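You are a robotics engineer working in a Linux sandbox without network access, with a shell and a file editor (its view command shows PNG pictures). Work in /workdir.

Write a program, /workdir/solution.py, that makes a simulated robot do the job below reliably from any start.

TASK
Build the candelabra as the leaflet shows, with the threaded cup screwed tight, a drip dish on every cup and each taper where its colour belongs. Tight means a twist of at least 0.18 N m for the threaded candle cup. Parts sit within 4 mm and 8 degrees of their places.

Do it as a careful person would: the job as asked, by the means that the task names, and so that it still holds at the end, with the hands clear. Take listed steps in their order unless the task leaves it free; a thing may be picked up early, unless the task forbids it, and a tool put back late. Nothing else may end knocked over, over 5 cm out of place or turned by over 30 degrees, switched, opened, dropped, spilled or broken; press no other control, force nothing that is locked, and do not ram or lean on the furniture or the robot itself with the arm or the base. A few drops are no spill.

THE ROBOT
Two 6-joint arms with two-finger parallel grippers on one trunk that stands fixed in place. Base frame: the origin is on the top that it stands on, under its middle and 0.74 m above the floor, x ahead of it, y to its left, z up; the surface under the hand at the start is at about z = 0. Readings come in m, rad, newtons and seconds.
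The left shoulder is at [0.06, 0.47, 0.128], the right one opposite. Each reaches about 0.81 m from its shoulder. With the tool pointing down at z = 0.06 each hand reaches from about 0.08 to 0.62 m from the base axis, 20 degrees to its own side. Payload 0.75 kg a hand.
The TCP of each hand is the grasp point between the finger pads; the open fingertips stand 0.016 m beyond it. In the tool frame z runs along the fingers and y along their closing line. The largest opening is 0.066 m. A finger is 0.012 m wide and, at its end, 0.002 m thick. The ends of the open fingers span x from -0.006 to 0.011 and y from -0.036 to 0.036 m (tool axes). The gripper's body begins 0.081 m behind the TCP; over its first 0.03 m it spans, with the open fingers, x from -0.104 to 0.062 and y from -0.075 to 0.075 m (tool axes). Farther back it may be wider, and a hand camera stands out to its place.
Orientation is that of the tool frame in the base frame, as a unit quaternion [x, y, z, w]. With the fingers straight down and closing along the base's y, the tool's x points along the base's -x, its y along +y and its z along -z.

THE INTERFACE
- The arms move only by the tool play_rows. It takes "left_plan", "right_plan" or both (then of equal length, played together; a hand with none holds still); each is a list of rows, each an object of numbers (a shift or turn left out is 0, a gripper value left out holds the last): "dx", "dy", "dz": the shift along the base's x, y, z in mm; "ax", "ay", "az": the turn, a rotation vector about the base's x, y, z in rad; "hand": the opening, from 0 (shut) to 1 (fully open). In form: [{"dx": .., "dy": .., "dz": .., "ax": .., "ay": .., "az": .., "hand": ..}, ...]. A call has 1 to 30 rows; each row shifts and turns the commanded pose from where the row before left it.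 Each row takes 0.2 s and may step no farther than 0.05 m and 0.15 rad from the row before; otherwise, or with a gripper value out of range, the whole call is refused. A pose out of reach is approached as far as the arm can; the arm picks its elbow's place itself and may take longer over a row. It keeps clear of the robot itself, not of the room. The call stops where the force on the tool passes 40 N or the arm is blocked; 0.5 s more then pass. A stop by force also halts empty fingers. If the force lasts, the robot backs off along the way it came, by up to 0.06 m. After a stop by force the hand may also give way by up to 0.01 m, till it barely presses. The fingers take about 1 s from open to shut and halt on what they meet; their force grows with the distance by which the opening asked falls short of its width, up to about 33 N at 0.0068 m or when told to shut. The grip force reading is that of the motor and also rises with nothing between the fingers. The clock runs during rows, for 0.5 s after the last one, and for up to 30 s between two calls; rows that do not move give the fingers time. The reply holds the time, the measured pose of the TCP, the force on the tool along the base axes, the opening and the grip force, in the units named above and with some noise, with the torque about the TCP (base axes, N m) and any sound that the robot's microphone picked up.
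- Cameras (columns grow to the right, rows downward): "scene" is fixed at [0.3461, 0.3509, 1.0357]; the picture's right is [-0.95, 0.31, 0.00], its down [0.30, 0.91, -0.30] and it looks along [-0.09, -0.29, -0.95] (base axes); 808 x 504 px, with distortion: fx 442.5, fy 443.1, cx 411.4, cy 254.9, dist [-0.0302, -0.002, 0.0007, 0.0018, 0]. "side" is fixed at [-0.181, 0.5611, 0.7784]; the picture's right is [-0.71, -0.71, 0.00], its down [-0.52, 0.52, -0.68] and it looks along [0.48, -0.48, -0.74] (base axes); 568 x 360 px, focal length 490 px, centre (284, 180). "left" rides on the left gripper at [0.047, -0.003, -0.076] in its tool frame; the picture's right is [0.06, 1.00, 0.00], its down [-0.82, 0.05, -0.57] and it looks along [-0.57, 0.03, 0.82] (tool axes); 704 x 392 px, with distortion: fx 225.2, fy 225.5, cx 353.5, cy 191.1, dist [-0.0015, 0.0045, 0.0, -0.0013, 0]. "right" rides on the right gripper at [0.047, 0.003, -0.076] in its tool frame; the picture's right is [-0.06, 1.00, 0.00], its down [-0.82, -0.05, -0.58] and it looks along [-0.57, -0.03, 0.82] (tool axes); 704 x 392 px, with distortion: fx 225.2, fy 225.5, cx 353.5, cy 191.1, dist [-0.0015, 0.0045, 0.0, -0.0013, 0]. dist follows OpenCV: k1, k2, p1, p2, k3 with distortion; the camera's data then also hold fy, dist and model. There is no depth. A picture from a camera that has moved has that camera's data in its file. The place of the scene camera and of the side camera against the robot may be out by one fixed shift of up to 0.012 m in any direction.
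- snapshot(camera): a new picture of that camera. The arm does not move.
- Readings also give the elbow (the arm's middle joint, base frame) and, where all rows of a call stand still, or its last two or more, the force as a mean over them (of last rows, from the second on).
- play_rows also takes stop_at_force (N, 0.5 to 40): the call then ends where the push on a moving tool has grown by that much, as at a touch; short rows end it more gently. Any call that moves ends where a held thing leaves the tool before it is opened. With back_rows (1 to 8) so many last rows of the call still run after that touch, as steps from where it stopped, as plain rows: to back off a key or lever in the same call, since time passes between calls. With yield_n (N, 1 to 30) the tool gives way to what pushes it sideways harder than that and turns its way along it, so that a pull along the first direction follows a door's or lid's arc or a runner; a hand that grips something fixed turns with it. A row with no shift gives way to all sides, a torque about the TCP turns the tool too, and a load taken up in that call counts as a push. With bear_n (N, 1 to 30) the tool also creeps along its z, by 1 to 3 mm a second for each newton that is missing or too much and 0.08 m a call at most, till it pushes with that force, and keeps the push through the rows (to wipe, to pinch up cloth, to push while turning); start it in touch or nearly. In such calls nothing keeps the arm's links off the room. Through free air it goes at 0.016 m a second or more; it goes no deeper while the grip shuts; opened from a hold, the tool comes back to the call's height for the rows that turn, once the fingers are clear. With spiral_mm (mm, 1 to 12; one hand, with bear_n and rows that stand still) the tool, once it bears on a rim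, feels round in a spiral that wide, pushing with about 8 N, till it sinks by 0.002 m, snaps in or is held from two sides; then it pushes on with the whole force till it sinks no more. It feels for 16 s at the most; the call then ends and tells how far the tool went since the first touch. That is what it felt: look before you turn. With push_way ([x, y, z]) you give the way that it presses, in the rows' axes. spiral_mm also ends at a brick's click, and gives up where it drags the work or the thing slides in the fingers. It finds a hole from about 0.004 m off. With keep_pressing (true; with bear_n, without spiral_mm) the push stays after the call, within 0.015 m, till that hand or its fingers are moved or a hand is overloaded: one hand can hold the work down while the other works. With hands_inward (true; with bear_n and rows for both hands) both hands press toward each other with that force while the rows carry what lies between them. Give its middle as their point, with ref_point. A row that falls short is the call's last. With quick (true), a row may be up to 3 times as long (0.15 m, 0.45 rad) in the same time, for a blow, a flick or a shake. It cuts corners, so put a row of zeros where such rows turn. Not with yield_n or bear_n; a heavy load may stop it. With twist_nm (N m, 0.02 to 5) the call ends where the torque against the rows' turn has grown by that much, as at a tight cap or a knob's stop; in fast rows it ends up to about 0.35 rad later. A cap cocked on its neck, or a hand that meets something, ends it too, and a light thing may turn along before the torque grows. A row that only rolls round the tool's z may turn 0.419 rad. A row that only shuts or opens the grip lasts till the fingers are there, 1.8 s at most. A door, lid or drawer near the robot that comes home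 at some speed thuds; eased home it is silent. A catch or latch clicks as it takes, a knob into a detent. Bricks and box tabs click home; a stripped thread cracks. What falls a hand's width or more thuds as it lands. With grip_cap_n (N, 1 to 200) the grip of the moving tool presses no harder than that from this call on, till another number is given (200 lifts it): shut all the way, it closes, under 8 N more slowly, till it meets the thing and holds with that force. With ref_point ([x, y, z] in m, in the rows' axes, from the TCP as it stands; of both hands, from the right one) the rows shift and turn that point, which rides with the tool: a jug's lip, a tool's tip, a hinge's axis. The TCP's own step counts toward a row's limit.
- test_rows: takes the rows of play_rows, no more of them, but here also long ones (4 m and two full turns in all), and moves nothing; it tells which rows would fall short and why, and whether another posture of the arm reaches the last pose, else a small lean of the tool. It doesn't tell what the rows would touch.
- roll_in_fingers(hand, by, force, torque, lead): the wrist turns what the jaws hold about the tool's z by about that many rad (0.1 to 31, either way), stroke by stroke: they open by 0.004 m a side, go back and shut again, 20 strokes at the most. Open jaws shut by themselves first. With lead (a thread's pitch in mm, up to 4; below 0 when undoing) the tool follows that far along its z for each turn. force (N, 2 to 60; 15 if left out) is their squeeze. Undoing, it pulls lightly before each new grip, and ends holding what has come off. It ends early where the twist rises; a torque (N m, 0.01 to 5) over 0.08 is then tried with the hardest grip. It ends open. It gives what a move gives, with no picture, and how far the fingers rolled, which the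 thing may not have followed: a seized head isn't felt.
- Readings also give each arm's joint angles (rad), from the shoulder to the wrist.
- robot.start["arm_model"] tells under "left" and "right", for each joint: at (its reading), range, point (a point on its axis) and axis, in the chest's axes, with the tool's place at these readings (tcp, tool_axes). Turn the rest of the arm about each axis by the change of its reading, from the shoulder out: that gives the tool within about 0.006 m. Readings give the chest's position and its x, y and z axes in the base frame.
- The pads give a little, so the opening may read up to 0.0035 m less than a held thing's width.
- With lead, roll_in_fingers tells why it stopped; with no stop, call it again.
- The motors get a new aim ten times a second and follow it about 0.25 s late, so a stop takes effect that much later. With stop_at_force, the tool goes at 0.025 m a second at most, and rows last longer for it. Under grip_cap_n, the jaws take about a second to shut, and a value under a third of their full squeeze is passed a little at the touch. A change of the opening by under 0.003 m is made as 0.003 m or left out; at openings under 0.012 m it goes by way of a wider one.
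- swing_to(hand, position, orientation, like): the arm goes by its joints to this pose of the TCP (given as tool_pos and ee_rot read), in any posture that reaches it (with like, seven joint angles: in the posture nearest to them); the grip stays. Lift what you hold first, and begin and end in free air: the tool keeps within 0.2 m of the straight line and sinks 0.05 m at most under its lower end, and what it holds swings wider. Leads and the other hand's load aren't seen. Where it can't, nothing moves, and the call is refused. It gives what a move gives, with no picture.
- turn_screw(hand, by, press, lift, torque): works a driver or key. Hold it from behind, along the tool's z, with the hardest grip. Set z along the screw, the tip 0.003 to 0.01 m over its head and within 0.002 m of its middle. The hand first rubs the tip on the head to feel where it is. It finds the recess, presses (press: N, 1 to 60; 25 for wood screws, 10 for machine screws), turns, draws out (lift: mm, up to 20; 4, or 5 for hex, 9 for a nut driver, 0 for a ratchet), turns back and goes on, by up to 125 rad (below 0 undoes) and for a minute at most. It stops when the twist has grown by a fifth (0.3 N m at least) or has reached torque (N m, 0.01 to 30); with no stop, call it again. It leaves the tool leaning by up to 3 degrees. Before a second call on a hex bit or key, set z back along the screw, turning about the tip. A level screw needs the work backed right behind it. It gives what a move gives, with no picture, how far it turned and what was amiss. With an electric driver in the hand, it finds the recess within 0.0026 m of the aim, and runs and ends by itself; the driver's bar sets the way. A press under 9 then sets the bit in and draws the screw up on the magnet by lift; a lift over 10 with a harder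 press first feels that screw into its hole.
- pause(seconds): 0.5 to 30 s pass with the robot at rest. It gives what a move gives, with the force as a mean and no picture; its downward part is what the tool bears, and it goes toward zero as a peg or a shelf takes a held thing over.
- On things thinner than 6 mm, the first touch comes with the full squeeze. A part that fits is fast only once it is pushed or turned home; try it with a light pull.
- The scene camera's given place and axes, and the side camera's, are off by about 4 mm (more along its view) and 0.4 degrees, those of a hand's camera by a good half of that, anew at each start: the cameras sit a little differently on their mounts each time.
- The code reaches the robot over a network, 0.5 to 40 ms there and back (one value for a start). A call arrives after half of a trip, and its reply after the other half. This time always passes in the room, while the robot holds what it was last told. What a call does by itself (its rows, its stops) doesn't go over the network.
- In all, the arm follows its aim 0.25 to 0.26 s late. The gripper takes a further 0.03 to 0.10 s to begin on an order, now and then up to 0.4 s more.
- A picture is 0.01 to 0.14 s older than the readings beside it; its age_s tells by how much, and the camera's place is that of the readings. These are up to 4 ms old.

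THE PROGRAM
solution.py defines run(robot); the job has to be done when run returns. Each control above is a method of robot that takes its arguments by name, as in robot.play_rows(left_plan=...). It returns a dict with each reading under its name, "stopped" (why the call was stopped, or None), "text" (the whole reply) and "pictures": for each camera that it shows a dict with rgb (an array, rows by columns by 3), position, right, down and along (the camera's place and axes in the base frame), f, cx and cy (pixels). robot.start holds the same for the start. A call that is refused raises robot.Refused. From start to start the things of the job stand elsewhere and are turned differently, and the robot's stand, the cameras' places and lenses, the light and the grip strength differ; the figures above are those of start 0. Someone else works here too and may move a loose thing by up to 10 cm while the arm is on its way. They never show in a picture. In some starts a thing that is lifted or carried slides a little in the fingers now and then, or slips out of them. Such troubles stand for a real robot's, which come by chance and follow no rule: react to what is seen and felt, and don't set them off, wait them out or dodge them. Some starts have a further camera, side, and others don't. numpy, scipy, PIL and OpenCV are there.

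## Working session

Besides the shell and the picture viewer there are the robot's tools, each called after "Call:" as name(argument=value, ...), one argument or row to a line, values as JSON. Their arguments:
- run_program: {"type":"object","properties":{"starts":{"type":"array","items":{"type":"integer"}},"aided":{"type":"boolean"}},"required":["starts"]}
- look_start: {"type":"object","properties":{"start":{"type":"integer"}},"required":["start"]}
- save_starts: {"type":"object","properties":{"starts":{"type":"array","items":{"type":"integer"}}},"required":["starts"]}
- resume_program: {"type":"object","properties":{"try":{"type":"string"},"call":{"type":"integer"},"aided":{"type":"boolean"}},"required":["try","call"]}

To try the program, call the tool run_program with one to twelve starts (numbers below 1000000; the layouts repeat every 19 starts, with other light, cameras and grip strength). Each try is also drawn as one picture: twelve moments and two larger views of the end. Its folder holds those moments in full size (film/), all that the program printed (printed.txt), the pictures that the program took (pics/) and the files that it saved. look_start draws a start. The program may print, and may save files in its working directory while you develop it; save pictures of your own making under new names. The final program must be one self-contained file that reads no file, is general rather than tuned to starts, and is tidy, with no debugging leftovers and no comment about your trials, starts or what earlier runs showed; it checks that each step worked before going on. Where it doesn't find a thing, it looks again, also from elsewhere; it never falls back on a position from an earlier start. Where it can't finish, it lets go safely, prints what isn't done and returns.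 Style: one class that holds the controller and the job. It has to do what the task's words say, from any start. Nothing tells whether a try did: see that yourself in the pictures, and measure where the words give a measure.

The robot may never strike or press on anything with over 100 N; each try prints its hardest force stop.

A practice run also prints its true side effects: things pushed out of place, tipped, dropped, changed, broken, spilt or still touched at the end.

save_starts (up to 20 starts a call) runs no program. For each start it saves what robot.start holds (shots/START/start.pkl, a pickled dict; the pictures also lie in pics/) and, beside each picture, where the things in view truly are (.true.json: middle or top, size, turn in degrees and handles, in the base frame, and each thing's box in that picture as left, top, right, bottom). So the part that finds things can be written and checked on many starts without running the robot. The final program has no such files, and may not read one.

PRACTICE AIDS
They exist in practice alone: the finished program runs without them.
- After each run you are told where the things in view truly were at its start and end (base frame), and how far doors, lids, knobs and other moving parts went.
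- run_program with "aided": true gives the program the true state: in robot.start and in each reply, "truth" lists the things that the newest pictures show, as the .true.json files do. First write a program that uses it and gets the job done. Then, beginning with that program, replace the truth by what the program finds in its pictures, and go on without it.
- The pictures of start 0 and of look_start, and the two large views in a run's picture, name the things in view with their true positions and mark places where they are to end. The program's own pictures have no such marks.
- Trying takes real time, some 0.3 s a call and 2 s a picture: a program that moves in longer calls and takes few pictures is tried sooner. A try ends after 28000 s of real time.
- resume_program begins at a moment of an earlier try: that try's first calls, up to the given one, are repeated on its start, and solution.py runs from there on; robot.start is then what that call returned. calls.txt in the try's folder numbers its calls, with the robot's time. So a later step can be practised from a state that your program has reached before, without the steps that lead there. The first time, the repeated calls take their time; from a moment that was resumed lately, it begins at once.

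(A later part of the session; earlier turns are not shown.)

```bash
cd /workdir; cat src/p2.py
```

```text
def ring(radius, z, count=40):
    angles = np.arange(count) * 2 * np.pi / count
    return np.c_[radius * np.cos(angles), radius * np.sin(angles), np.full(count, z)]


def lathe(profile, count=40):
    return np.array([ring(radius, z, count) for radius, z in profile])


def square_ring(half, z):
    points = ring(1, z)
    points[:, :2] *= half / np.abs(points[:, :2]).max(axis=1, keepdims=True)
    return points


def octagon(half, flat, z):
    quarter = [np.array([[half, -flat, z], [half, flat, z]])]
    return np.vstack([moved(turn(0, 0, side * np.pi / 2), quarter[0]) for side in range(4)])


def prism(sections):
    """A closed solid through rectangles (x0, x1, y0, y1, z)."""
    rings = np.array([[[x1, y0, z], [x1, y1, z], [x0, y1, z], [x0, y0, z]] for x0, x1, y0, y1, z in sections], float)
    return np.array([np.tile(rings[0].mean(axis=0), (4, 1)), *rings, np.tile(rings[-1].mean(axis=0), (4, 1))])


def branch_lofts(reach):
    """An arm of the candelabra: a hub with a square hole, two curved rods and two cups."""
    hub = np.array([square_ring(8.25, 18.1), square_ring(8.25, 2), square_ring(10.25, 0), ring(17.2, 0),
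                    ring(17.2, 18.1), square_ring(8.25, 18.1)])
    cup = lathe([(0, 0), (8.5, 0), (8.5, 11), (19.1, 20.5), (13.5, 20.5), (13.5, 46), (10.6, 46),
                 (10.6, 24), (0, 24)], 32)
    along = np.r_[17 + (reach - 17) * np.array([0, 0.12, 0.25, 0.4, 0.55, 0.7]), reach - 8]
    heights = np.array([12, 15.8, 19.6, 17.5, 13.3, 9.9, 7])
    slopes = np.arctan(np.gradient(heights, along))
    rod = np.array([moved(shift(x, 0, z) @ turn(0, np.pi / 2 - slope, 0), ring(3.75, 0, 16))
                    for x, z, slope in zip(along, heights, slopes)])
    return [hub, cup + [reach, 0, 0], cup - [reach, 0, 0], rod, rod * [-1, -1, 1]]


def lofts_of(kind):
    """The surfaces of a kind of thing in mm, each a stack of closed rings."""
    if kind in ("long arm", "short arm"):
        return branch_lofts(110 if kind == "long arm" else 80)
    if kind.endswith("finger") or kind.endswith("fingertip"):
        lofts = [prism([(-11.9, 20.3, 0, 27.9, -44), (-1.8, 8.15, 0, 1.75, 16)]),
                 prism([(-16, 28, 0, 34, -66), (-14, 28, 0, 34, -52), (-11, 17, 0, 34, -40)])]
        if kind.endswith("tip"):
            lofts = [prism([(-8.2, 15.8, 0, 18.3, -22), (-1.8, 8.15, 0, 1.75, 16)])[1:]]
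        return lofts if kind.startswith("first") else [(loft * [1, -1, 1])[:, ::-1] for loft in lofts]
    return {
        "foot": [lathe([(0, 0), (56, 0), (66.3, 6.2), (56, 12.5), (56, 17.5), (13.8, 37.4), (12.5, 47), (20, 62.2),
                        (12.3, 74.8), (12.3, 77.8), (19.1, 82.5), (19.1, 87.6), (0, 87.6)], 48)],
        "post": [np.array([octagon(7.95, 6.5, 0), octagon(7.95, 6.5, 63.4), octagon(5.9, 4.4, 67.7),
                           octagon(0, 0, 67.7)]), lathe([(3.7, 67.7), (3.7, 80.7), (2, 82), (0, 82)], 16)],
        "bead": [lathe([(10.6, 24), (10.6, 0), (16.5, 0), (19.7, 6), (20.3, 12), (19.7, 18), (16.5, 24), (10.6, 24)])],
        "collar": [lathe([(10.8, 9.6), (10.8, 0), (21.9, 0), (21.9, 9.6), (10.8, 9.6)])],
        "cup": [lathe([(0, 10), (3.5, 10), (3.5, 1.5), (5.4, 0), (14.9, 0), (14.9, 13.2), (19, 17.1), (19, 20.2),
                       (13.55, 20.2), (13.55, 46), (10.6, 46), (10.6, 24), (0, 24)])],
        "dish": [lathe([(14.45, 3.6), (14.45, 0), (27.1, 0), (27.1, 11), (25.05, 11), (25.05, 3.6), (14.45, 3.6)])],
        "taper": [lathe([(0, 0), (9.9, 0), (9.9, 72), (8.5, 108), (1.8, 120), (0, 120)], 32)],
        "rack": [prism([(-23.5, 23.5, -130, 130, 0), (-23.5, 23.5, -130, 130, 30)])],
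        "leaflet": [prism([(0, 3, -210, 210, 0), (155, 158, -210, 210, 252)])],
        "trunk": [np.concatenate([lathe([(0, 0), (50, 0), (50, 35), (35, 80)], 16),
                                  lathe([(35, 600), (0, 600)], 16) - [165, 0, 0]])],
    }[kind]


def surface_points(corners, spacing):
    """Points at about the given spacing on quadrilaterals."""
    points = []
    for a, b, c, d in corners:
        counts = [int(np.linalg.norm(side) / spacing) + 2 for side in (np.maximum(abs(b - a), abs(c - d)), d - a)]
        u, v = np.linspace(0, 1, counts[0])[:, None, None], np.linspace(0, 1, counts[1])[None, :, None]
        points.append(((a + u * (b - a)) * (1 - v) + (d + u * (c - d)) * v).reshape(-1, 3))
    points = np.vstack(points)
    return points[np.unique(np.round(points / spacing), axis=0, return_index=True)[1]]


@lru_cache(maxsize=None)
def shape_of(kind):
    """The mesh of a kind of thing in metres, with its edges and a cloud of points on its surface."""
    vertices, quads = np.zeros((0, 3)), []
    for loft in lofts_of(kind):
        index = len(vertices) + np.arange(loft.shape[0] * loft.shape[1]).reshape(loft.shape[:2])
        after = np.roll(index, -1, axis=1)
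        quads.append(np.stack([index[:-1], after[:-1], after[1:], index[1:]], axis=-1).reshape(-1, 4))
        vertices = np.vstack([vertices, loft.reshape(-1, 3) * MM])
    quads = np.vstack(quads)
    corners = vertices[quads]
    normals = np.cross(corners[:, 2] - corners[:, 0], corners[:, 3] - corners[:, 1])
    normals /= np.linalg.norm(normals, axis=1, keepdims=True)
    same = np.unique(np.round(vertices * 1e6) + 0.0, axis=0, return_inverse=True)[1].ravel()
    ends = np.c_[quads.ravel(), np.roll(quads, -1, axis=1).ravel()]
    key = same[ends].min(axis=1) * len(vertices) + same[ends].max(axis=1)
    order = np.argsort(key, kind="stable")
    order = order[same[ends[order, 0]] != same[ends[order, 1]]]
    shared = np.flatnonzero(np.diff(key[order]) == 0)
    faces = np.c_[order[shared], order[shared + 1]] // 4
    creased = (normals[faces[:, 0]] * normals[faces[:, 1]]).sum(axis=1) < np.cos(28 * DEGREE)
    low, high = vertices.min(axis=0), vertices.max(axis=0)
    mirrors = (corners[..., 2].min(axis=1) == 0) & (normals[:, 2] > -0.5) & (kind == "dish")  # these faces look like the table
    return Record(vertices=vertices, quads=quads, normals=normals, centres=corners.mean(axis=1), faces=faces,
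                  mirrors=mirrors,
                  edges=ends[order[shared]], creased=creased, middle=(low + high) / 2,
                  radius=np.linalg.norm(high - low) / 2,
                  cloud=surface_points(corners, (10 if kind in ("leaflet", "trunk") else 4) * MM))


def make_view(picture):
    """A picture with its lens, its gradients and its colours against the table's green."""
    rgb = picture["rgb"].astype(np.float32)
    image, soft = cv2.GaussianBlur(rgb, (0, 0), 0.7), cv2.GaussianBlur(rgb, (0, 0), 1.2)
    across, down = cv2.Sobel(soft, -1, 1, 0) / 8, cv2.Sobel(soft, -1, 0, 1) / 8
    red, green, blue = np.moveaxis(np.log(image + 5), 2, 0)
    tints = np.dstack([red - green, blue - green, green])
    table = (tints[..., 0] < -0.1) & (tints[..., 1] < -0.05) & (tints[..., 1] > -0.45)
    tints -= np.median(tints[table], axis=0) if table.mean() > 0.01 else np.float32([-0.25, -0.17, 5.0])
    return Record(image=image, tints=tints, size=np.array(rgb.shape[1::-1]), colours={},
                  gradients=np.dstack([(a * b).sum(axis=2) for a, b in ((across, across), (across, down), (down, down))]),
                  focal=np.array([picture["f"], picture.get("fy", picture["f"])]),
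                  centre=np.array([picture["cx"], picture["cy"]]) - 0.5, lens=np.array(picture.get("dist", np.zeros(5))))


def camera_pose(picture):
    pose = shift(*picture["position"])
    left, _, right = np.linalg.svd(np.array([picture["right"], picture["down"], picture["along"]], float).T)
    pose[:3, :3] = left @ right
    return pose


def colour_map(view, colour):
    """For each pixel, how likely it shows the colour rather than the table or anything else."""
    def closeness(name):
        nearest = np.inf
        for start, end in np.float32(COLOURS[name]) / COLOUR_SPREAD:
            offset, way = view.tints / COLOUR_SPREAD - start, end - start
            offset -= np.clip(offset @ way / (way @ way), 0, 1)[..., None] * way
            nearest = np.minimum(nearest, np.einsum("ijk,ijk->ij", offset, offset))
        return np.exp(-nearest / 2)

    if "table" not in view.colours:
        view.colours["table"] = closeness("table")
    if colour not in view.colours:
        own = closeness(colour)
        view.colours[colour] = own / (own + view.colours["table"] + 0.08)
    return view.colours[colour]


def project(view, points):
    """The pixels of points that are given in the camera's frame."""
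    depth = np.maximum(points[..., 2], 1e-3)
    x, y = points[..., 0] / depth, points[..., 1] / depth
    k1, k2, p1, p2, k3 = view.lens
    square = np.minimum(x * x + y * y, 4)
    gain = 1 + square * (k1 + square * (k2 + square * k3))
    return np.stack([x * gain + 2 * p1 * x * y + p2 * (square + 2 * x * x),
                     y * gain + 2 * p2 * x * y + p1 * (square + 2 * y * y)], axis=-1) * view.focal + view.centre


def in_picture(view, points, border=4):
    pixels = project(view, points)
    return (points[..., 2] > 0.02) & (pixels > border).all(axis=-1) & (pixels < view.size - border - 1).all(axis=-1)


def sample(image, pixels):
    return cv2.remap(image, np.float32(pixels), None, cv2.INTER_LINEAR, borderMode=cv2.BORDER_CONSTANT)


def screen(shape, pose):
    """The faces of a shape that look at the camera; `pose` is in the camera's frame."""
    normals = shape.normals @ pose[:3, :3].T
    corners = moved(pose, shape.vertices)[shape.quads]
    offsets = (normals * corners.mean(axis=1)).sum(axis=1)
    front = (offsets < 0) & (corners[..., 2] > 0.005).all(axis=1)
    flat = corners[front, :, :2] / corners[front, :, 2:]
    return Record(flat=flat, low=flat.min(axis=1), high=flat.max(axis=1), normals=normals[front], offsets=offsets[front])


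def hidden(screens, points):
    """Which points, given in the camera's frame, lie behind one of the screens."""
    result = np.zeros(len(points), bool)
    flat = points[:, :2] / points[:, 2:]
    for faces in screens:
        if not len(faces.flat):
            continue
        near = np.flatnonzero(((flat > faces.low.min(axis=0)) & (flat < faces.high.max(axis=0))).all(axis=1) & ~result)
        x, y = flat[near, :1], flat[near, 1:]
        point, face = np.nonzero((x >= faces.low[:, 0]) & (x <= faces.high[:, 0])
                                 & (y >= faces.low[:, 1]) & (y <= faces.high[:, 1]))
        point, corners = near[point], faces.flat[face]
        sides, arrows = np.roll(corners, -1, axis=1) - corners, flat[point, None] - corners
        inside = (sides[..., 0] * arrows[..., 1] - sides[..., 1] * arrows[..., 0] <= 1e-12).all(axis=1)
        share = faces.offsets[face] / np.minimum((points[point] * faces.normals[face]).sum(axis=1), -1e-12)
        result[point[inside & ((1 - share) * np.linalg.norm(points[point], axis=1) > 1.2 * MM)]] = True
    return result


def uncovered(view, screens):
    """Which pixels no screen covers."""
    free = np.ones(view.size[::-1], np.float32)
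    for faces in screens:
        for corners in project(view, np.dstack([faces.flat, np.ones(faces.flat.shape[:2])])):
            cv2.fillConvexPoly(free, np.int32(np.clip(corners, -4000, 4000) * 8), 0, shift=3)
    return free


def over_table(view, eye):
    """Which pixels have the table behind them."""
    flat = (np.dstack(np.meshgrid(*map(np.arange, view.size))) - view.centre) / view.focal
    rays = flat @ eye[:3, :2].T + eye[:3, 2]
    spots = eye[:2, 3] + rays[..., :2] * eye[2, 3] / np.maximum(-rays[..., 2:], 1e-6)
    low, high = np.transpose(TABLE)
    return ((spots > low) & (spots < high)).all(axis=2)


def contour(view, shape, pose, screens, most=400):
    """Visible points on a shape's silhouette and creases, with their outward normals in the picture."""
    front = ((((inverse(pose)[:3, 3] - shape.centres) * shape.normals).sum(axis=1) > 0) & ~shape.mirrors)[shape.faces]
    rim = front[:, 0] != front[:, 1]
    vertices = moved(pose, shape.vertices)
    chosen = np.flatnonzero((rim | front[:, 0] & shape.creased) & (vertices[shape.edges, 2] > 0.02).all(axis=1))
    ends = project(view, vertices)[shape.edges[chosen]]
    inside = (ends.max(axis=1) > 0).all(axis=1) & (ends.min(axis=1) < view.size).all(axis=1)
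    chosen, ends = chosen[inside], ends[inside]
    lengths = np.minimum(np.linalg.norm(ends[:, 1] - ends[:, 0], axis=1), 400) + 1e-9
    step = max(2.0, lengths.sum() / most / 2)
    marks = np.arange(step / 2, lengths.sum(), step)
    which = np.searchsorted(np.cumsum(lengths), marks)
    share = ((np.cumsum(lengths)[which] - marks) / lengths[which])[:, None]
    chosen = chosen[which]
    start, end = vertices[shape.edges[chosen, 0]], vertices[shape.edges[chosen, 1]]
    points = start * share + end * (1 - share)
    keep = in_picture(view, points)
    keep[keep] = ~hidden([screen(shape, pose), *screens], points[keep])
    chosen, points, tangents = chosen[keep], points[keep], (end - start)[keep]
    pixels = project(view, points)
    normals = (project(view, points + 1e-3 * tangents) - pixels)[:, ::-1] * [1, -1]
    normals /= np.linalg.norm(normals, axis=1, keepdims=True) + 1e-12
    outward = shape.normals[shape.faces[chosen]].sum(axis=1) @ pose[:3, :3].T
    normals[((project(view, points + 1e-5 * outward) - pixels) * normals).sum(axis=1) < 0] *= -1
    beside = points + np.c_[2 * normals / view.focal * points[:, 2:], np.zeros(len(points))]
    grain = np.maximum(FINEST_STEP * view.focal[0] / points[:, 2], 1)
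    return Record(points=moved(inverse(pose), points), normals=normals, grain=grain, rim=rim[chosen],
                  outline=rim[chosen] & (shape.mirrors.any() | ~hidden([screen(shape, pose)], 3 * beside)))


def likeness(view, colours, line, pixels):
    """Scores placings (rows of pixels) of a contour by the colour step and the edge along it."""
    inner, outer = (sample(colours, pixels + side * line.grain[:, None] * line.normals) for side in (-1.3, 1.7))
    x, y = line.normals.T
    strength = np.einsum("ijk,jk->ij", sample(view.gradients, pixels), np.float32(np.c_[x * x, 2 * x * y, y * y]))
    edge = np.sqrt(np.clip(strength, 0, 100)) / 10
    step = (inner - outer) @ line.outline / max(line.outline.sum(), 0.2 * len(x))
    return (step + edge[:, line.rim].sum(axis=1) / max(line.rim.sum(), 1)) / 2


def nearest_edges(view, pixels, normals, reach):
    """How far along its normal the likeliest edge lies from each pixel, and how strong that edge is."""
    steps = np.arange(-reach - 1, reach + 1.01, 0.5)
    lines = pixels[:, None] + steps[:, None] * normals[:, None]
    profile = sum(sample(view.image, lines + side * normals[:, None, ::-1] * [1, -1]) for side in (-1, 0, 1)) / 3
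    slope = np.linalg.norm(profile[:, 2:] - profile[:, :-2], axis=2)
    before, peak, after, steps = slope[:, :-2], slope[:, 1:-1], slope[:, 2:], steps[2:-2]
    merit = ((peak >= before) & (peak > after)) * np.minimum(peak, 40) * np.exp(-0.5 * (steps / (0.6 * reach)) ** 2)
    best = np.arange(len(merit)), merit.argmax(axis=1)
    fraction = (before - after)[best] / np.minimum((before - 2 * peak + after)[best], -1e-6)
    return steps[best[1]] + 0.25 * np.clip(fraction, -1, 1), np.where(merit[best] > 0, peak[best], 0)


def pixel_jacobian(view, pose, points):
    """How the pixels of a shape's points move with a twist of its pose."""
    seen = moved(pose, points)
    by_shift = np.stack([project(view, seen + 1e-6 * axis) - project(view, seen) for axis in np.eye(3)], axis=2) * 1e6
    return np.dstack([by_shift, np.cross((seen - pose[:3, 3])[:, None], by_shift)])


def edge_evidence(view, pose, line, reach):
    """The normal equations that pull a contour onto the picture's edges, and the share that lies on them."""
    points, grain = moved(pose, line.points), line.grain[:, None]
    gaps, strengths = nearest_edges(view, project(view, points), grain * line.normals, reach)
    weights = np.clip((strengths - 3) / 12, 0, 1) / (1 + (gaps / (0.3 * reach)) ** 2) ** 2
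    rows = np.einsum("ij,ijk->ik", line.normals / grain, pixel_jacobian(view, pose, line.points))
    slack = 0.8 + 0.15 * MM * view.focal[0] / points[:, 2] / line.grain
    agreement = ((np.abs(gaps) < slack) & (strengths > 4))[line.rim].sum() / max(line.rim.sum(), 1)
    return rows.T @ (rows * weights[:, None]), rows.T @ (gaps * weights), agreement, weights.mean()
```

```bash
cd /workdir; cat src/p4.py
```

```text
class CandelabraBuilder:
    """Controls the robot and builds the candelabra."""

    def __init__(self, robot):
        self.robot = robot
        self.state, self.covariance = np.zeros(0), np.zeros((0, 0))
        self.hands = [self.new_hand(name) for name in ("left", "right")]
        self.fixed_cameras = [self.new_body(name, local=camera_pose(picture), spreads=spread(8, 8, 0.5, 0.5))
                              for name, picture in robot.start["pictures"].items() if name in ("scene", "side")]
        self.things = [self.new_body(kind, colour=colour) for kind, colour in THINGS]
        self.trunk = self.new_body("trunk", local=np.eye(4))
        self.foot = self.named("foot")[0]
        self.post = self.new_body("post", self.foot, shift(0, 0, 88 * MM), spread(0, spin=30), "brass")
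        self.things.append(self.post)
        self.steps = self.leaflet_steps()
        self.mirages, self.setbacks, self.attempt, self.arranged, self.done = [], [], None, False, False
        self.top = 0.17  # the height that the hands keep while it isn't known where the candelabra stands

    # What is known: the poses of hands, cameras and things, in one filter.

    def new_states(self, spreads):
        index = slice(len(self.state), len(self.state) + len(spreads))
        self.state = np.pad(self.state, (0, len(spreads)))
        self.covariance = np.pad(self.covariance, (0, len(spreads)))
        self.covariance[index, index] = np.diag(spreads ** 2)
        return index

    def new_body(self, kind, parent=None, local=None, spreads=np.zeros(6), colour=None):
        """A camera or thing at a pose in its parent's frame; without a pose it is yet to be found."""
        return Record(index=self.new_states(spreads), kind=kind, parent=parent, local=local, colour=colour,
                      last_seen=None, fallen=False, seen_closely=False, step=None)

    def new_hand(self, name):
        start = self.robot.start
        shoulder = np.add(start["chest position"], start["arm_model"][name]["point"][1])
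        hand = Record(index=self.new_states(ARM_SPREAD), kind="hand", name=name, parent=None, shoulder=shoulder,
                      senses=np.array([-1, 1, 1, -1, 1, -1]) if name == "left" else np.ones(6), angles=None,
                      backlash=np.zeros(6), headings=np.zeros(6), bias=np.zeros(6), stop="", grasp=None,
                      free_height=0.0)
        self.state[hand.index][BACKLASH] = 0.002
        hand.fingers = [self.new_body(kind, hand) for kind in ("first finger", "second finger")]
        self.read(hand, start)
        hand.command = hand.reading
        mount = inverse(arm_chain(shoulder, hand.angles)[0]) @ camera_pose(start["pictures"][name])
        hand.camera = self.new_body(name, hand, mount, spread(4, 4, 0.2, 0.2))
        return hand

    def named(self, kind, colour=None):
        return [thing for thing in self.things if thing.kind == kind and colour in (None, thing.colour)]

    @staticmethod
    def lineage(body):
        """The body and all that it rests on."""
        bodies = [body]
        while bodies[-1].parent is not None:
            bodies.append(bodies[-1].parent)
        return bodies

    def is_built(self, thing):
        return any(body is self.foot for body in self.lineage(thing))

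    def known(self):
        return [thing for thing in self.things
                if all(body.kind == "hand" or body.local is not None for body in self.lineage(thing))]

    @staticmethod
    def joint_errors(hand, angles):
        """The matrix that gives the errors of the joints from the first states of an arm."""
        sag = np.eye(6)[:, 1:5] * gravity_load(*arm_chain(hand.shoulder, angles))
        return np.hstack([np.eye(6), sag, -np.diag(hand.backlash), np.eye(6)])

    def true_chain(self, hand):
        errors = self.state[hand.index]
        angles = hand.angles + hand.joint_errors @ errors[:BASE.start]
        tool, points, axes = arm_chain(hand.shoulder + errors[BASE], angles)
        return tool @ shift(*errors[TOOL]), points, axes

    def pose_of(self, body):
        if body is None:
            return np.eye(4)
        if body.kind == "hand":
            return self.true_chain(body)[0]
        return self.pose_of(body.parent) @ nudged(body.local, self.state[body.index])

    def jacobian_of(self, body):
        """How a body's pose changes with the state."""
        jacobian = np.zeros((6, len(self.state)))
        if body.kind == "hand":
            tool, points, axes = self.true_chain(body)
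            jacobian[:, body.index] = np.hstack([arm_jacobian(tool, points, axes) @ body.joint_errors,
                                                 np.eye(6)[:, :3], both(tool)[:, :3]])
            return jacobian
        parent = self.pose_of(body.parent)
        if body.parent is not None:
            jacobian = carry((self.pose_of(body) - parent)[:3, 3]) @ self.jacobian_of(body.parent)
        jacobian[:, body.index] += both(parent)
        return jacobian

    def seen_from(self, camera, body):
        """A body's pose in the frame of a camera, and how that changes with the state."""
        eye, pose = self.pose_of(camera), self.pose_of(body)
        jacobian = self.jacobian_of(body) - carry((pose - eye)[:3, 3]) @ self.jacobian_of(camera)
        return inverse(eye) @ pose, both(eye).T @ jacobian

    def attach(self, body, parent, pose, spreads):
        """Starts the estimate of a body anew, at a pose in the base frame."""
        body.parent, body.local = parent, inverse(self.pose_of(parent)) @ pose
        self.state[body.index] = self.covariance[body.index] = self.covariance[:, body.index] = 0
        self.loosen(body, spreads)

    def loosen(self, body, spreads):
        """Adds doubt about a body's pose; one that is held turns about the fingers."""
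        root = np.diag(spreads)
        if body.parent is not None and body.parent.kind == "hand":
            root = carry(body.local[:3, 3]) @ root
        self.covariance[body.index, body.index] += root @ root.T

    def absorb(self, camera, body, fit):
        """Corrects the state by a fitted pose, trusting it no further than the shape's model goes."""
        sight = fit.pose[:3, 3]
        floor = np.diag(spread(0.15, 0.15, 0.25, 0.25) ** 2) * (400 if body.kind in ("rack", "leaflet") else 1)
        floor[:3, :3] += 0.008 ** 2 * np.outer(sight, sight) + 0.0005 ** 2 * (sight @ sight) * np.eye(3)
        soften = np.linalg.inv(np.eye(6) + fit.weight @ floor)
        weight, pull, before = soften @ fit.weight, soften @ fit.pull, self.state
        for _ in range(3):
            pose, jacobian = self.seen_from(camera, body)
            shared = self.covariance @ jacobian.T
            gain = shared @ np.linalg.inv(np.eye(6) + weight @ jacobian @ shared)
            self.state = before + gain @ (pull + weight @ (difference(fit.pose, pose) + jacobian @ (self.state - before)))
        self.covariance = self.covariance - gain @ weight @ shared.T
        self.covariance = (self.covariance + self.covariance.T) / 2

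    # Looking.

    def view_of(self, camera):
        view = make_view(self.robot.snapshot(camera=camera.kind)["pictures"][camera.kind])
        view.camera, view.fits = camera, {}
        return view

    def screens(self, view):
        """What may hide something else from the view, by the id of each body."""
        to_camera = inverse(self.pose_of(view.camera))
        bodies = self.known() + (view.camera.parent.fingers if view.camera.parent else [])
        return {id(body): screen(shape_of(body.kind), to_camera @ self.pose_of(body)) for body in bodies}

    def confirm(self, view, body, screens=None, least=0.55):
        """Fits a known body to the view and, if enough of its outline is there, learns from it."""
        others = [faces for key, faces in (screens or self.screens(view)).items() if key != id(body)]
        pose, jacobian = self.seen_from(view.camera, body)
        fit = view.fits[id(body)] = align(view, colour_map(view, body.colour), shape_of(body.kind), pose,
                                          jacobian @ self.covariance @ jacobian.T, others)
        if fit is not None:
            fit.good = fit.agreement > least and fit.table < 0.35 and fit.colour > 0.15
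            if fit.good:
                self.absorb(view.camera, body, fit)
                body.seen_closely |= np.linalg.norm(pose[:3, 3]) < 0.22
        return fit is not None and fit.good

    def study(self, view, first=()):
        """Confirms the known things in a view, those given and the largest first."""
        to_camera = inverse(self.pose_of(view.camera))

        def apparent_size(thing):
            shape = shape_of(thing.kind)
            points = moved(to_camera @ self.pose_of(thing), shape.cloud[::10])
            return in_picture(view, points).mean() * min(shape.radius, 0.07) / np.linalg.norm(points.mean(axis=0))

        sizes = {id(thing): apparent_size(thing) for thing in self.known()}
        things = [thing for thing in self.known() if sizes[id(thing)] * view.focal[0] > 12
                  and (thing is not self.post or self.post_turn_known())]
        things.sort(key=lambda thing: (thing.kind in ("leaflet", "rack"), id(thing) not in map(id, first), -sizes[id(thing)]))
        for _ in range(2):
            screens = self.screens(view)
            things = [thing for thing in things if not self.confirm(view, thing, screens)]
        for thing in self.known():
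            if thing.kind in ("cup", "taper") and thing.parent is None and abs(self.pose_of(thing)[2, 2]) < 0.5:
                self.check_ends(view, thing)

    def check_ends(self, view, thing):
        """Turns the estimate of a lying thing end for end if the view clearly speaks for that."""
        fit, shape = view.fits.get(id(thing)), shape_of(thing.kind)
        if fit is None or fit.size < 40:
            return
        eye, flip = self.pose_of(view.camera), shift(*shape.middle) @ turn(np.pi, 0, 0) @ shift(*-shape.middle)
        spreads = self.resting_spread(thing, self.pose_of(thing), 3, 4)
        others = [faces for key, faces in self.screens(view).items() if key != id(thing)]
        rival = align(view, colour_map(view, thing.colour), shape, fit.pose @ flip,
                      both(eye).T @ np.diag(spreads ** 2) @ both(eye), others)
        if rival is not None and rival.support > fit.support + 0.08 and rival.agreement > 0.4:
            self.attach(thing, None, eye @ rival.pose, spreads)
            self.confirm(view, thing)

    def post_turn_known(self):
        return self.covariance[self.post.index, self.post.index][5, 5] < (10 * DEGREE) ** 2

    def fits_for(self, view, thing):
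        """What a view says about a thing and about all that is built on the same foot."""
        built = self.is_built(thing)
        return list(filter(None, (view.fits.get(id(other)) for other in self.known()
                                  if other is thing or built and self.is_built(other))))

    def shows(self, view, thing):
        return sum(fit.size * (fit.good - 0.3) for fit in self.fits_for(view, thing)) > 0

    def look(self, hand, *wanted):
        """Takes a picture with a hand's camera, which has to show the wanted things about where they should be."""
        view = self.view_of(hand.camera)
        roots = [self.foot if self.is_built(thing) else thing for thing in wanted]
        self.study(view, roots)
        for thing, root in zip(wanted, roots):
            if not self.fits_for(view, thing):
                raise RuntimeError(f"the {thing.kind} is out of sight")
            before = self.state.copy(), self.covariance.copy()
            for doubt in (3, 9):
                if not self.shows(view, thing):
                    self.loosen(root, self.doubt_about(root, doubt))
                    self.study(view, [root])
            if not self.shows(view, thing) and root.seen_closely and root is not self.foot:
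                self.state, self.covariance = before
                self.confirm(view, thing, least=0.35)  # glare may blot out much of an outline
            if not self.shows(view, thing) and root.parent is None:
                self.lose(root)
                raise RuntimeError(f"the {root.kind} isn't where it was")
        return view

    def doubt_about(self, thing, size):
        """How a thing may have moved unseen, by about `size` mm."""
        if thing.parent is not None and thing.parent.kind == "hand":
            return np.array([size * MM, 0.1 * size * MM, size * MM, 0.5 * size * DEGREE, 2 * size * DEGREE, 0.5 * size * DEGREE])
        return self.resting_spread(thing, self.pose_of(thing), size, size / 2) * np.r_[1, 1, [size / 9] * 3, 1]

    def missing(self):
        return [thing for thing in self.things if thing.local is None]

    def lose(self, thing, fallen=False):
        """Gives up the estimate of a thing's pose; if it was only ever seen from afar, that was a mirage."""
        thing.last_seen, thing.fallen = self.pose_of(thing)[:3, 3], thing.fallen or fallen
        if not thing.seen_closely:
            self.mirages.append((thing.kind, thing.last_seen))
        if thing is self.foot:
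            self.top = max(self.top, *(moved(self.pose_of(other), shape_of(other.kind).vertices)[:, 2].max()
                                       for other in self.known() if self.is_built(other)))
            self.loosen(self.post, spread(0, spin=30))
        thing.parent, thing.local, thing.seen_closely = None, None, False

    def claim(self, view, least):
        """Searches a view for all things that are missing; a camera far away isn't believed twice about a place."""
        for thing in self.missing():
            if self.claim_seated(view, thing):
                continue
            for score, fit, pose in self.detect(view, thing):
                mirage = any(kind == thing.kind and np.linalg.norm(place - pose[:3, 3]) < 0.02 for kind, place in self.mirages)
                if score > least and fit.agreement > 0.3 and not (mirage and fit.pose[2, 3] > 0.3):
                    self.attach(thing, None, pose, self.resting_spread(thing, pose, 60, 15))
                    self.absorb(view.camera, thing, fit)
                    break

    def claim_seated(self, view, thing):
        """Tells whether a view shows a missing part in the place to which it was last brought."""
        step = thing.step
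        if step is None or step.part is not None or self.foot.local is None or view.camera.parent is None:
            return False
        seat = self.pose_of(step.holder) @ step.place
        self.attach(thing, step.holder, seat, spread(0.7, 3 if thing.kind == "cup" else 0.7, 1.5, 2))
        if np.linalg.norm((seat - self.pose_of(view.camera))[:3, 3]) < 0.25 and self.confirm(view, thing, least=0.65):
            step.part = None if thing.kind == "cup" else thing
            return True
        thing.parent = thing.local = None
        return False

    def detect(self, view, thing):
        """Searches the whole table in the view for things of one kind; gives the poses, best first."""
        eye, shape = self.pose_of(view.camera), shape_of(thing.kind)
        screens, rack, found = self.screens(view), self.named("rack")[0], []
        for rests in rests_of(thing.kind, thing.fallen):
            in_rack = thing.kind == "taper" and rests[0][2, 2] > 0.9
            colours = colour_map(view, thing.colour) * (thing.kind == "leaflet" or over_table(view, eye))
            colours *= uncovered(view, [faces for key, faces in screens.items() if not (in_rack and key == id(rack))])
            for pose in likely_poses(view, inverse(eye), colours, thing.kind, rests, 10):
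                prior = both(eye).T @ np.diag(self.resting_spread(thing, pose, 4, 3) ** 2) @ both(eye)
                fit = align(view, colours, shape, inverse(eye) @ pose, prior, list(screens.values()))
                if fit is not None:
                    found.append((fit.score, fit, eye @ fit.pose))
        return sorted(found, key=lambda entry: -entry[0])

    @staticmethod
    def resting_spread(thing, pose, across, spin):
        """How well a thing on the table is known; round things that stand upright have no spin."""
        if thing.kind == "taper":
            return spread(across, 1, 1.5, spin * (pose[2, 2] < 0.9))
        if pose[2, 2] < 0.9:
            return spread(across, 1.5, 4, spin)
        return spread(across, 0.2, 0.2, spin * (thing.kind in ("long arm", "short arm", "rack", "leaflet")))

    def read(self, hand, reply):
        """Takes in a hand's readings."""
        hand.reading = shift(*reply[hand.name + "_tool_pos"])
        hand.reading[:3, :3] = Rotation.from_quat(reply[hand.name + "_ee_rot"]).as_matrix()
        hand.joints = np.array(reply[hand.name + "_joint angles"], float)
        angles = hand.joints[JOINT_READINGS] * hand.senses
        tool, points, axes = arm_chain(hand.shoulder, angles)
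        weights = np.array([12, 12, 12, 1.4, 1.4, 1.4])
        jacobian = arm_jacobian(tool, points, axes) * weights[:, None]
        angles += np.linalg.solve(jacobian.T @ jacobian + np.eye(6), jacobian.T @ (weights * difference(hand.reading, tool)))
        if hand.angles is not None:
            step = angles - hand.angles
            hand.backlash = np.clip(hand.backlash + step / 0.005, -1, 1)
            wander = np.arange(hand.index.start, hand.index.stop)[WANDER]
            kept = np.exp(-np.linalg.norm(step) / 0.5 - np.minimum(np.abs(step), 0.005) * 6)
            self.state[wander] *= kept
            self.covariance[wander] *= kept[:, None]
            self.covariance[:, wander] *= kept
            self.covariance[wander, wander] += (1 - kept ** 2) * ARM_SPREAD[WANDER] ** 2
        hand.angles, hand.joint_errors = angles, self.joint_errors(hand, angles)
        hand.gap = reply[hand.name + "_finger_gap"]
        for finger, side in zip(hand.fingers, (1, -1)):
            finger.local = shift(0, side * hand.gap / 2, 0)
```

```bash
cd /workdir; cat src/p5.py
```

```text
    # Moving.  A move that goes wrong raises RuntimeError, from which the job recovers.

    def play(self, hand, poses, opening=None, touching=False, **options):
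        """Commands the tool through poses; tells whether nothing stopped it, as only a `touching` move may be."""
        twists = []
        for before, after in zip([hand.command, *poses], poses):
            twist = difference(after, before)
            count = int(max(np.linalg.norm(twist[:3]) / 0.048, np.linalg.norm(twist[3:]) / 0.14)) + 1
            twists += [twist / count] * count
        rows = [dict(zip(("dx", "dy", "dz", "ax", "ay", "az"), map(float, twist * ROW_UNITS))) for twist in twists]
        if opening is not None:
            rows[0]["hand"] = min(opening * MM / FULL_OPENING, 1.0)
        for first in range(0, len(rows), 30):
            if not self.accept(hand, self.robot.play_rows(**{hand.name + "_plan": rows[first:first + 30]}, **options)):
                if touching:
                    return False
                raise RuntimeError(f"the {hand.name} arm was stopped on its way")
        hand.command = poses[-1]
        return True

    def accept(self, hand, reply):
        """Takes in the reply to a hand's move; tells whether the move went as commanded."""
        for each in self.hands:
            self.read(each, reply)
        hand.stop = reply["stopped"] or "out of reach" * ("out of reach" in reply["text"])
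        if hand.stop:
            self.note("accept", hand.stop)
            hand.command, hand.headings, hand.bias = hand.reading, np.zeros(6), np.zeros(6)
        part = self.part_in(hand)
        if part and hand.grasp and (not self.holds(hand) or "left the tool" in hand.stop):
            self.lose(part, fallen=True)
            hand.grasp = None
            raise RuntimeError(f"the {part.kind} slipped out of the fingers")
        return not hand.stop

    def part_in(self, hand):
        return next((thing for thing in self.things if thing.parent is hand), None)

    @staticmethod
    def holds(hand):
        return -5 < hand.gap / MM - hand.grasp.width < 4

    @staticmethod
    def aim_for(hand, angles):
        """Where the soft joints have to be sent to come to these readings."""
        load = np.r_[0, gravity_load(*arm_chain(hand.shoulder, angles)), 0]
        return angles + hand.bias - JOINT_SAG * load + hand.headings * (JOINT_FRICTION + LOAD_FRICTION * np.abs(load))

    def follow(self, hand, postures, **options):
        """Moves through joint readings, and learns by how much the joints fall short of them."""
        aims, farthest = [], hand.angles
        for after in postures:
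            turned = (np.abs(after - farthest) > LEAST_REVERSAL) & (np.sign(after - farthest) != hand.headings)
            hand.headings, hand.bias = np.where(turned, np.sign(after - farthest), hand.headings), hand.bias * ~turned
            farthest = np.where(hand.headings * (after - farthest) > 0, after, farthest)
            aims += [self.aim_for(hand, angles) for angles in ([after] if aims else [hand.angles, after])]
        if self.play(hand, [arm_chain(hand.shoulder, aim)[0] for aim in aims], **options) and not options.get("touching"):
            hand.bias = np.clip(hand.bias + farthest - hand.angles, -0.04, 0.04)

    def fix_command(self, hand):
        """Names the pose that the arm is to hold, since the one that rows count from changes with a stop or a push."""
        tool = arm_chain(hand.shoulder, self.aim_for(hand, hand.angles))[0]
        try:
            reply = self.robot.swing_to(hand=hand.name, position=tool[:3, 3].tolist(), like=hand.joints.tolist(),
                                        orientation=Rotation.from_matrix(tool[:3, :3]).as_quat().tolist())
        except self.robot.Refused:
            return
        hand.command = tool
        self.accept(hand, reply)

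    def angles_for(self, hand, tool):
        """The joint readings at which the tool truly has this pose."""
        errors = self.state[hand.index]
        angles = arm_angles(hand.shoulder + errors[BASE], tool @ shift(*-errors[TOOL]))
        angles = angles - self.joint_errors(hand, angles) @ errors[:BASE.start]
        backlash = np.clip(hand.backlash + (angles - hand.angles) / 0.005, -1, 1)
        return angles + errors[BACKLASH] * (backlash - hand.backlash)

    def glide(self, hand, tool, step=12 * MM, **options):
        """Moves the tool along a straight line."""
        start = self.pose_of(hand)
        twist = difference(tool, start)
        count = int(max(np.linalg.norm(twist[:3]) / step, np.linalg.norm(twist[3:]) / 0.06)) + 1
        postures = [self.angles_for(hand, nudged(start, twist * (row + 1) / count)) for row in range(count)]
        self.follow(hand, postures, **options)

    def reach(self, hand, tool, tolerance):
        """Comes down to a pose and makes up for what the soft joints fall short, but doesn't push on what stops it."""
        bias, miss = hand.bias, np.inf
        for _ in range(4):
            self.glide(hand, tool)
            tool = shift(0, 0, min((self.pose_of(hand) - tool)[2, 3], 0)) @ tool  # going back up would overshoot
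            before, miss = miss, np.linalg.norm((self.pose_of(hand) - tool)[:3, 3])
            if miss < tolerance or miss > max(0.8 * before, 2.5 * MM):
                break
        if miss > tolerance + 2 * MM:
            hand.bias = bias
            self.follow(hand, [hand.angles], touching=True)
        if miss > 6 * MM:
            raise RuntimeError(f"something is in the {hand.name} hand's way")

    def trim(self, hand, offset):
        """Shifts the tool a little, coming in from the same side each time so that the joints stick alike."""
        goal = shift(*offset) @ hand.command
        sideways = np.cross([0, 0, 1], goal[:3, 3] - hand.shoulder)
        back = 3 * MM * sideways / np.linalg.norm(sideways) + [0, 0, 8 * MM]
        self.play(hand, [shift(*share * back) @ goal for share in (1, 1, 0.4, 0, 0)])

    def sink(self, hand, depth, sideways=(0, 0)):
        """Lowers the tool slowly without turning its aim."""
        shares = np.linspace(0, 1, int(depth / (2.6 * MM)) + 2)[1:]
        poses = [shift(*share * np.r_[sideways, -depth]) @ hand.command for share in shares]
        return self.play(hand, poses, touching=True)

    def lower(self, hand, goal, firmly_below=0.0):
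        """Lowers the held part to a pose, or till it meets something; gives the height that is left.

        Only within `firmly_below` of the goal, where the part slides in a guide, is it pushed on past a first check.
        """
        def miss():
            return difference(goal, self.pose_of(self.part_in(hand)))[:3]

        checks, steered = 0, np.zeros(2)
        while checks <= 2 * (4 * MM < -miss()[2] < firmly_below) and -miss()[2] > 1.2 * MM:
            before = miss()
            depth = np.clip(-before[2], 3 * MM, 5 * MM)
            sideways = np.clip(steered + 0.5 * before[:2], -3 * MM, 3 * MM) - steered
            steered += sideways
            moved_on = self.sink(hand, depth, sideways)
            self.note("down", np.r_[miss(), 0, 0, 0])
            checks += 3 * (not moved_on) + ((miss() - before)[2] < 0.3 * depth)
        return -miss()[2]

    def roll(self, hand, angle, pace=0.13, lead=0.0, **options):
        """Rolls the tool about its own axis; tells whether nothing stopped it."""
        angles = np.linspace(0, angle, int(abs(angle) / pace) + 2)[1:]
        return self.play(hand, [hand.command @ shift(0, 0, lead * each) @ turn(0, 0, each) for each in angles],
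                         touching=True, **options)

    def rise(self, hand, height):
        """Lifts the tool straight up, as far as the arm's reach allows."""
        while height > 5 * MM and self.angles_for(hand, shift(0, 0, height) @ self.pose_of(hand))[2] < 0.35:
            height -= 5 * MM
        self.glide(hand, shift(0, 0, height) @ self.pose_of(hand))

    def set_opening(self, hand, opening, force=GRIP_FORCE):
        self.play(hand, [hand.command], opening, touching=True, grip_cap_n=force)

    def travel(self, hand, tool, opening=None):
        """Takes the tool to a pose by a way that keeps clear of everything known."""
        hand.bias = np.zeros(6)
        self.fix_command(hand)
        postures = self.free_way(hand, self.angles_for(hand, tool), opening)
        if postures is None:
            raise RuntimeError(f"the {hand.name} arm has no free way")
        hand.free_height = 0.0
        self.follow(hand, postures, opening=opening)
        hand.free_height = tool[2, 3]

    # Planning.

    def layout(self):
        """The kind and pose of everything that isn't in a hand, by id."""
        return {id(thing): (thing.kind, self.pose_of(thing)) for thing in [*self.known(), self.trunk]
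                if self.lineage(thing)[-1].kind != "hand"}

    @staticmethod
    def obstacles(layout, without=None, extra=np.zeros((0, 3))):
        clouds = [moved(pose, shape_of(kind).cloud) for key, (kind, pose) in layout.items() if key != id(without)]
        return cKDTree(np.vstack([extra, *clouds]), balanced_tree=False)

    def other(self, hand):
        return self.hands[hand is self.hands[0]]

    def arm_shell(self, hand):
        """Points on the outside of an arm as it stands."""
        tool, points, _ = self.true_chain(hand)
        spheres = np.vstack([placed(tool, hand_spheres(66)), link_spheres(points)])
        return np.vstack([spheres[:, :3] + spheres[:, 3:] * way for way in (*np.eye(3), *-np.eye(3))])

    def free_way(self, hand, goal, opening):
        """Postures, one to a row, that lead to the goal without touching anything."""
        obstacles = self.obstacles(self.layout(), extra=self.arm_shell(self.other(hand)))
        spheres = hand_spheres(max(int(hand.gap / MM), opening or 0))
        for thing in self.known():
            if self.lineage(thing)[-1] is hand:
                cloud = moved(inverse(self.pose_of(hand)) @ self.pose_of(thing), shape_of(thing.kind).cloud[::4])
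                spheres = np.vstack([spheres, np.c_[cloud, np.zeros(len(cloud))]])
        errors = hand.joint_errors @ self.state[hand.index][:BASE.start]
        floor = self.top * (self.foot.local is None)

        def room(angles):
            tool, points, _ = arm_chain(hand.shoulder, angles + errors)
            gripper = placed(tool, spheres)
            most = min(headroom(gripper) - floor, body_room(angles), 0.035)
            return clearance(obstacles, np.vstack([gripper, link_spheres(points)]), most)

        random = np.random.default_rng(len(self.setbacks))
        for tight in (False, True):
            out, back = (self.way_out(hand, end, room, random) if tight else [end] for end in (hand.angles, goal))
            ways, rooms = self.detours(hand, out[-1], back[-1], random), [(room(end[-1]), end[-1]) for end in (out, back)]
            if not tight and min(gap for gap, _ in rooms) < 0.02:
                continue
            for wanted in (0.03, 0.018, 0.01):
                for way in ways:
                    postures = np.vstack([np.linspace(before, after, int(self.rows_between(before, after)) + 2)[1:]
                                          for before, after in zip(way, way[1:])])
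                    checks = np.vstack([postures[:-1], (postures + np.vstack([way[0], postures[:-1]])) / 2])
                    if all(room(angles) > min(wanted, *(gap - 3 * MM + 0.004 * self.rows_between(angles, end) for gap, end in rooms))
                           for angles in random.permutation(checks)):
                        return [*out[1:], *postures, *back[-2::-1]]
        return None

    def way_out(self, hand, angles, room, random):
        """Postures that lead from a tight spot to more room, in small steps."""
        way = [angles]
        while len(way) < 10 and room(way[-1]) < 0.03:
            tool = arm_chain(hand.shoulder, way[-1])[0]
            twists = np.vstack([np.eye(6)[2], random.normal(size=(30, 6))]) * [1, 1, 1, 3, 3, 3]
            steps = [arm_angles(hand.shoulder, nudged(tool, 8 * MM * twist / np.linalg.norm(twist[:3]))) for twist in twists]
            steps = [step for step in steps if strain(hand, step) < np.inf and self.rows_between(way[-1], step) < 1]
            best = max(steps, key=room, default=way[-1])
            if room(best) < room(way[-1]) + 0.5 * MM:
                break
            way.append(best)
        return way

    def detours(self, hand, start, goal, random):
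        """Ways between two postures, the shortest first: the straight one, and others by one or two postures."""
        ends = [arm_chain(hand.shoulder, angles)[0] for angles in (start, goal, (start + goal) / 2)]
        ways = [[start, goal]]
        for scale in np.linspace(0.2, 1.0, 120):
            lifts = random.normal([0, 0, 0.1, 0, 0, 0], [0.07, 0.07, 0.06, 0.15, 0.15, 0.15], (2, 6)) * scale
            vias = [arm_angles(hand.shoulder, nudged(end, lift)) for end, lift in zip(ends, [*lifts, lifts.sum(axis=0)])]
            ways += [[start, *chosen, goal] for chosen in (vias[:1], vias[1:2], vias[2:], vias[:2])
                     if all(strain(hand, via) < np.inf for via in chosen)]
        return sorted(ways, key=lambda way: sum(self.rows_between(*leg) for leg in zip(way, way[1:])))

    @staticmethod
    def rows_between(before, after):
        """Enough rows for a move of the joints that no row is too long or turns too far."""
        step = np.abs(after - before)
        return max(np.linalg.norm(step * [0.65, 0.65, 0.5, 0.15, 0.2, 0]) / 0.04, np.linalg.norm(step) / 0.095)

    def postures_for(self, hand, tools):
        """About the joint readings for poses of the tool, good enough to judge them by."""
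        return arm_angles(hand.shoulder, tools) - self.state[hand.index][:6]

    def site(self, kind, pose, grasps, lift, obstacles):
        """The ways to take or leave a part at a pose: for each hand and grasp, a bound on the cost and the best way."""
        tools = pose @ spins_of(kind)[None] @ np.array([grasp.pose for grasp in grasps])[:, None]
        slant = np.where(tools[..., 2, 2] < -0.45, 4 * tools[..., 2, 1] ** 2, np.inf)
        slant += sum(3 * np.exp(-np.linalg.norm((tools - tool) * [2, 2, 2, 25], axis=(2, 3))) for tool in self.setbacks)
        costs = np.array([slant + sum(strain(hand, self.postures_for(hand, shift(0, 0, z) @ tools)) for z in (0, lift))
                          for hand in self.hands])

        @lru_cache(maxsize=None)
        def best(side, index):
            hand, spheres, result = self.hands[side], hand_spheres(grasps[index].opening), (np.inf, None)
            for spin in np.argsort(costs[side, index]):
                cost, tool = costs[side, index, spin], tools[index, spin]
                if cost >= result[0]:
                    break
                swept = np.vstack([placed(shift(0, 0, z) @ tool, spheres) for z in (0, 0.012, lift / 2, lift)])
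                if headroom(swept) < 0.2 * MM or headroom(swept[swept[:, 3] > 0]) < 2 * MM:
                    continue
                links = link_spheres(arm_chain(hand.shoulder, arm_angles(hand.shoulder, tool))[1])
                own = clearance(surface_of(kind), placed(inverse(pose), swept), 10 * MM)
                room = clearance(obstacles, np.vstack([swept, links]), 20 * MM) if own > 2.5 * MM else 0
                if room > 3 * MM:
                    sight = moved(tool, np.outer(np.linspace(0.35, 0.8, 6), CAMERA_PLACE))
                    cost += 4 * (obstacles.query(sight, distance_upper_bound=0.01)[0].min() < 7 * MM)
                    cost += [20, 20, 1.5] @ np.exp(-np.array([own / 1.5, room / 3, headroom(swept) / 1.5]) / MM)
                    result = min(result, (cost, tool), key=lambda way: way[0])
            return result

        return Record(pose=pose, grasps=grasps, bounds=costs.min(axis=2), best=best)

    def transfer(self, part, source, target, seating=False):
        """The best way to take a part from one site to another with one hand, if there is any."""
        dislikes = np.array([grasp.dislike + (grasp.blindness if seating else 0) for grasp in source.grasps])
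        bounds, best = dislikes + source.bounds / 2 + target.bounds, Record(cost=np.inf)
        for side, index in zip(*np.unravel_index(np.argsort(bounds, axis=None), bounds.shape)):
            if bounds[side, index] >= best.cost:
                break
            first, take = source.best(side, index)
            second, give = target.best(side, index) if take is not None else (np.inf, None)
            if dislikes[index] + first / 2 + second < best.cost:
                best = Record(cost=dislikes[index] + first / 2 + second, hand=self.hands[side], part=part, take=take,
                              grasp=source.grasps[index], source=source.pose, seating=seating,
                              target=give @ inverse(take) @ source.pose)
        return best if best.cost < np.inf else None

    def free_spots(self, kind, obstacles):
        """Places on the table with room around them for a part: some that both hands reach, and some for each."""
        spots = np.array([shift(x, y, 0) for x in np.arange(0.08, 0.56, 0.02) for y in np.arange(-0.46, 0.47, 0.02)])
        flat = cKDTree(obstacles.data[obstacles.data[:, 2] < 0.3, :2])
        room = flat.query(spots[:, :2, 3])[0] - np.abs(shape_of(kind).vertices[:, :2]).max()
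        tools = spots[:, None] @ np.array([spin @ shift(0, 0, 0.05) @ pointing(tilt * DEGREE)
                                           for spin in spins_of("cup")[::4] for tilt in (10, 35)])
        left, right = (strain(hand, self.postures_for(hand, tools)).min(axis=1) for hand in self.hands)
        crowding = np.where(room > 0.025, 40 * np.maximum(0.08 - room, 0) + 2 * np.abs(spots[:, 1, 3]), np.inf)
        chosen = []
        for cost in [left + right] * 6 + [3 * left, 3 * right] * 3:
            if (cost + crowding).min() < np.inf:
                chosen.append(spots[np.argmin(cost + crowding)])
                crowding[np.linalg.norm((spots - chosen[-1])[:, :2, 3], axis=1) < 0.06] = np.inf
        return chosen

    @staticmethod
    def stands(kind, spots, tilt=0):
        """Poses in which a part may be set down at the spots, tilted by so many degrees."""
        rest = grounded(kind, turn(tilt * DEGREE, 0, 0))
        yaws = range(0, 360, 45) if tilt else range(0, 180, 45) if kind.endswith("arm") else (0,)
        return [spot @ turn(0, 0, yaw * DEGREE) @ rest for spot in spots for yaw in yaws]

    def route(self, part, seat, lift, layout, stops):
        """Transfers that bring a part to its seat, with so many stops on the table; None if there are none."""
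        @lru_cache(maxsize=None)
        def site(place, purpose):
            return self.site(part.kind, poses[place], grasps_of(part.kind, purpose), HOVER, obstacles)

        @lru_cache(maxsize=None)
        def leg(start, end):
            purposes = ("carry", "turn") if upright[start] and upright[end] else ("turn",)
            return next(filter(None, (self.transfer(part, site(start, each), site(end, each)) for each in purposes)), None)

        @lru_cache(maxsize=None)
        def last(start):
            purpose = "screw" if part.kind == "cup" else "carry" if upright[start] else "turn"
            if upright[start] or part.kind == "taper":
                return self.transfer(part, site(start, purpose), goal(purpose), seating=True)
            return None

        @lru_cache(maxsize=None)
        def goal(purpose):
            return self.site(part.kind, seat, grasps_of(part.kind, purpose), lift, obstacles)

        poses, obstacles = [layout[id(part)][1]], self.obstacles(layout, without=part)
        if stops:
            spots = self.free_spots(part.kind, obstacles)
            poses += self.stands(part.kind, spots)
            poses += self.stands(part.kind, spots[::2], max(RESTS[part.kind][:2])) if poses[0][2, 2] < 0.9 else []
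        upright, places = [pose[2, 2] > 0.9 for pose in poses], range(1, len(poses))
        routes = [[[last(0)]],
                  ([leg(0, stop), last(stop)] for stop in places if last(stop)),
                  ([leg(0, first), leg(first, stop), last(stop)] for first in places if leg(0, first)
                   for stop in islice(filter(last, places), 3))][stops]
        return min(islice(filter(all, routes), 8), key=self.cost_of, default=None)

    @staticmethod
    def cost_of(route):
        return sum(leg.cost + (4 if leg.part.kind == "taper" and not leg.seating else 2) for leg in route) if route else np.inf
```

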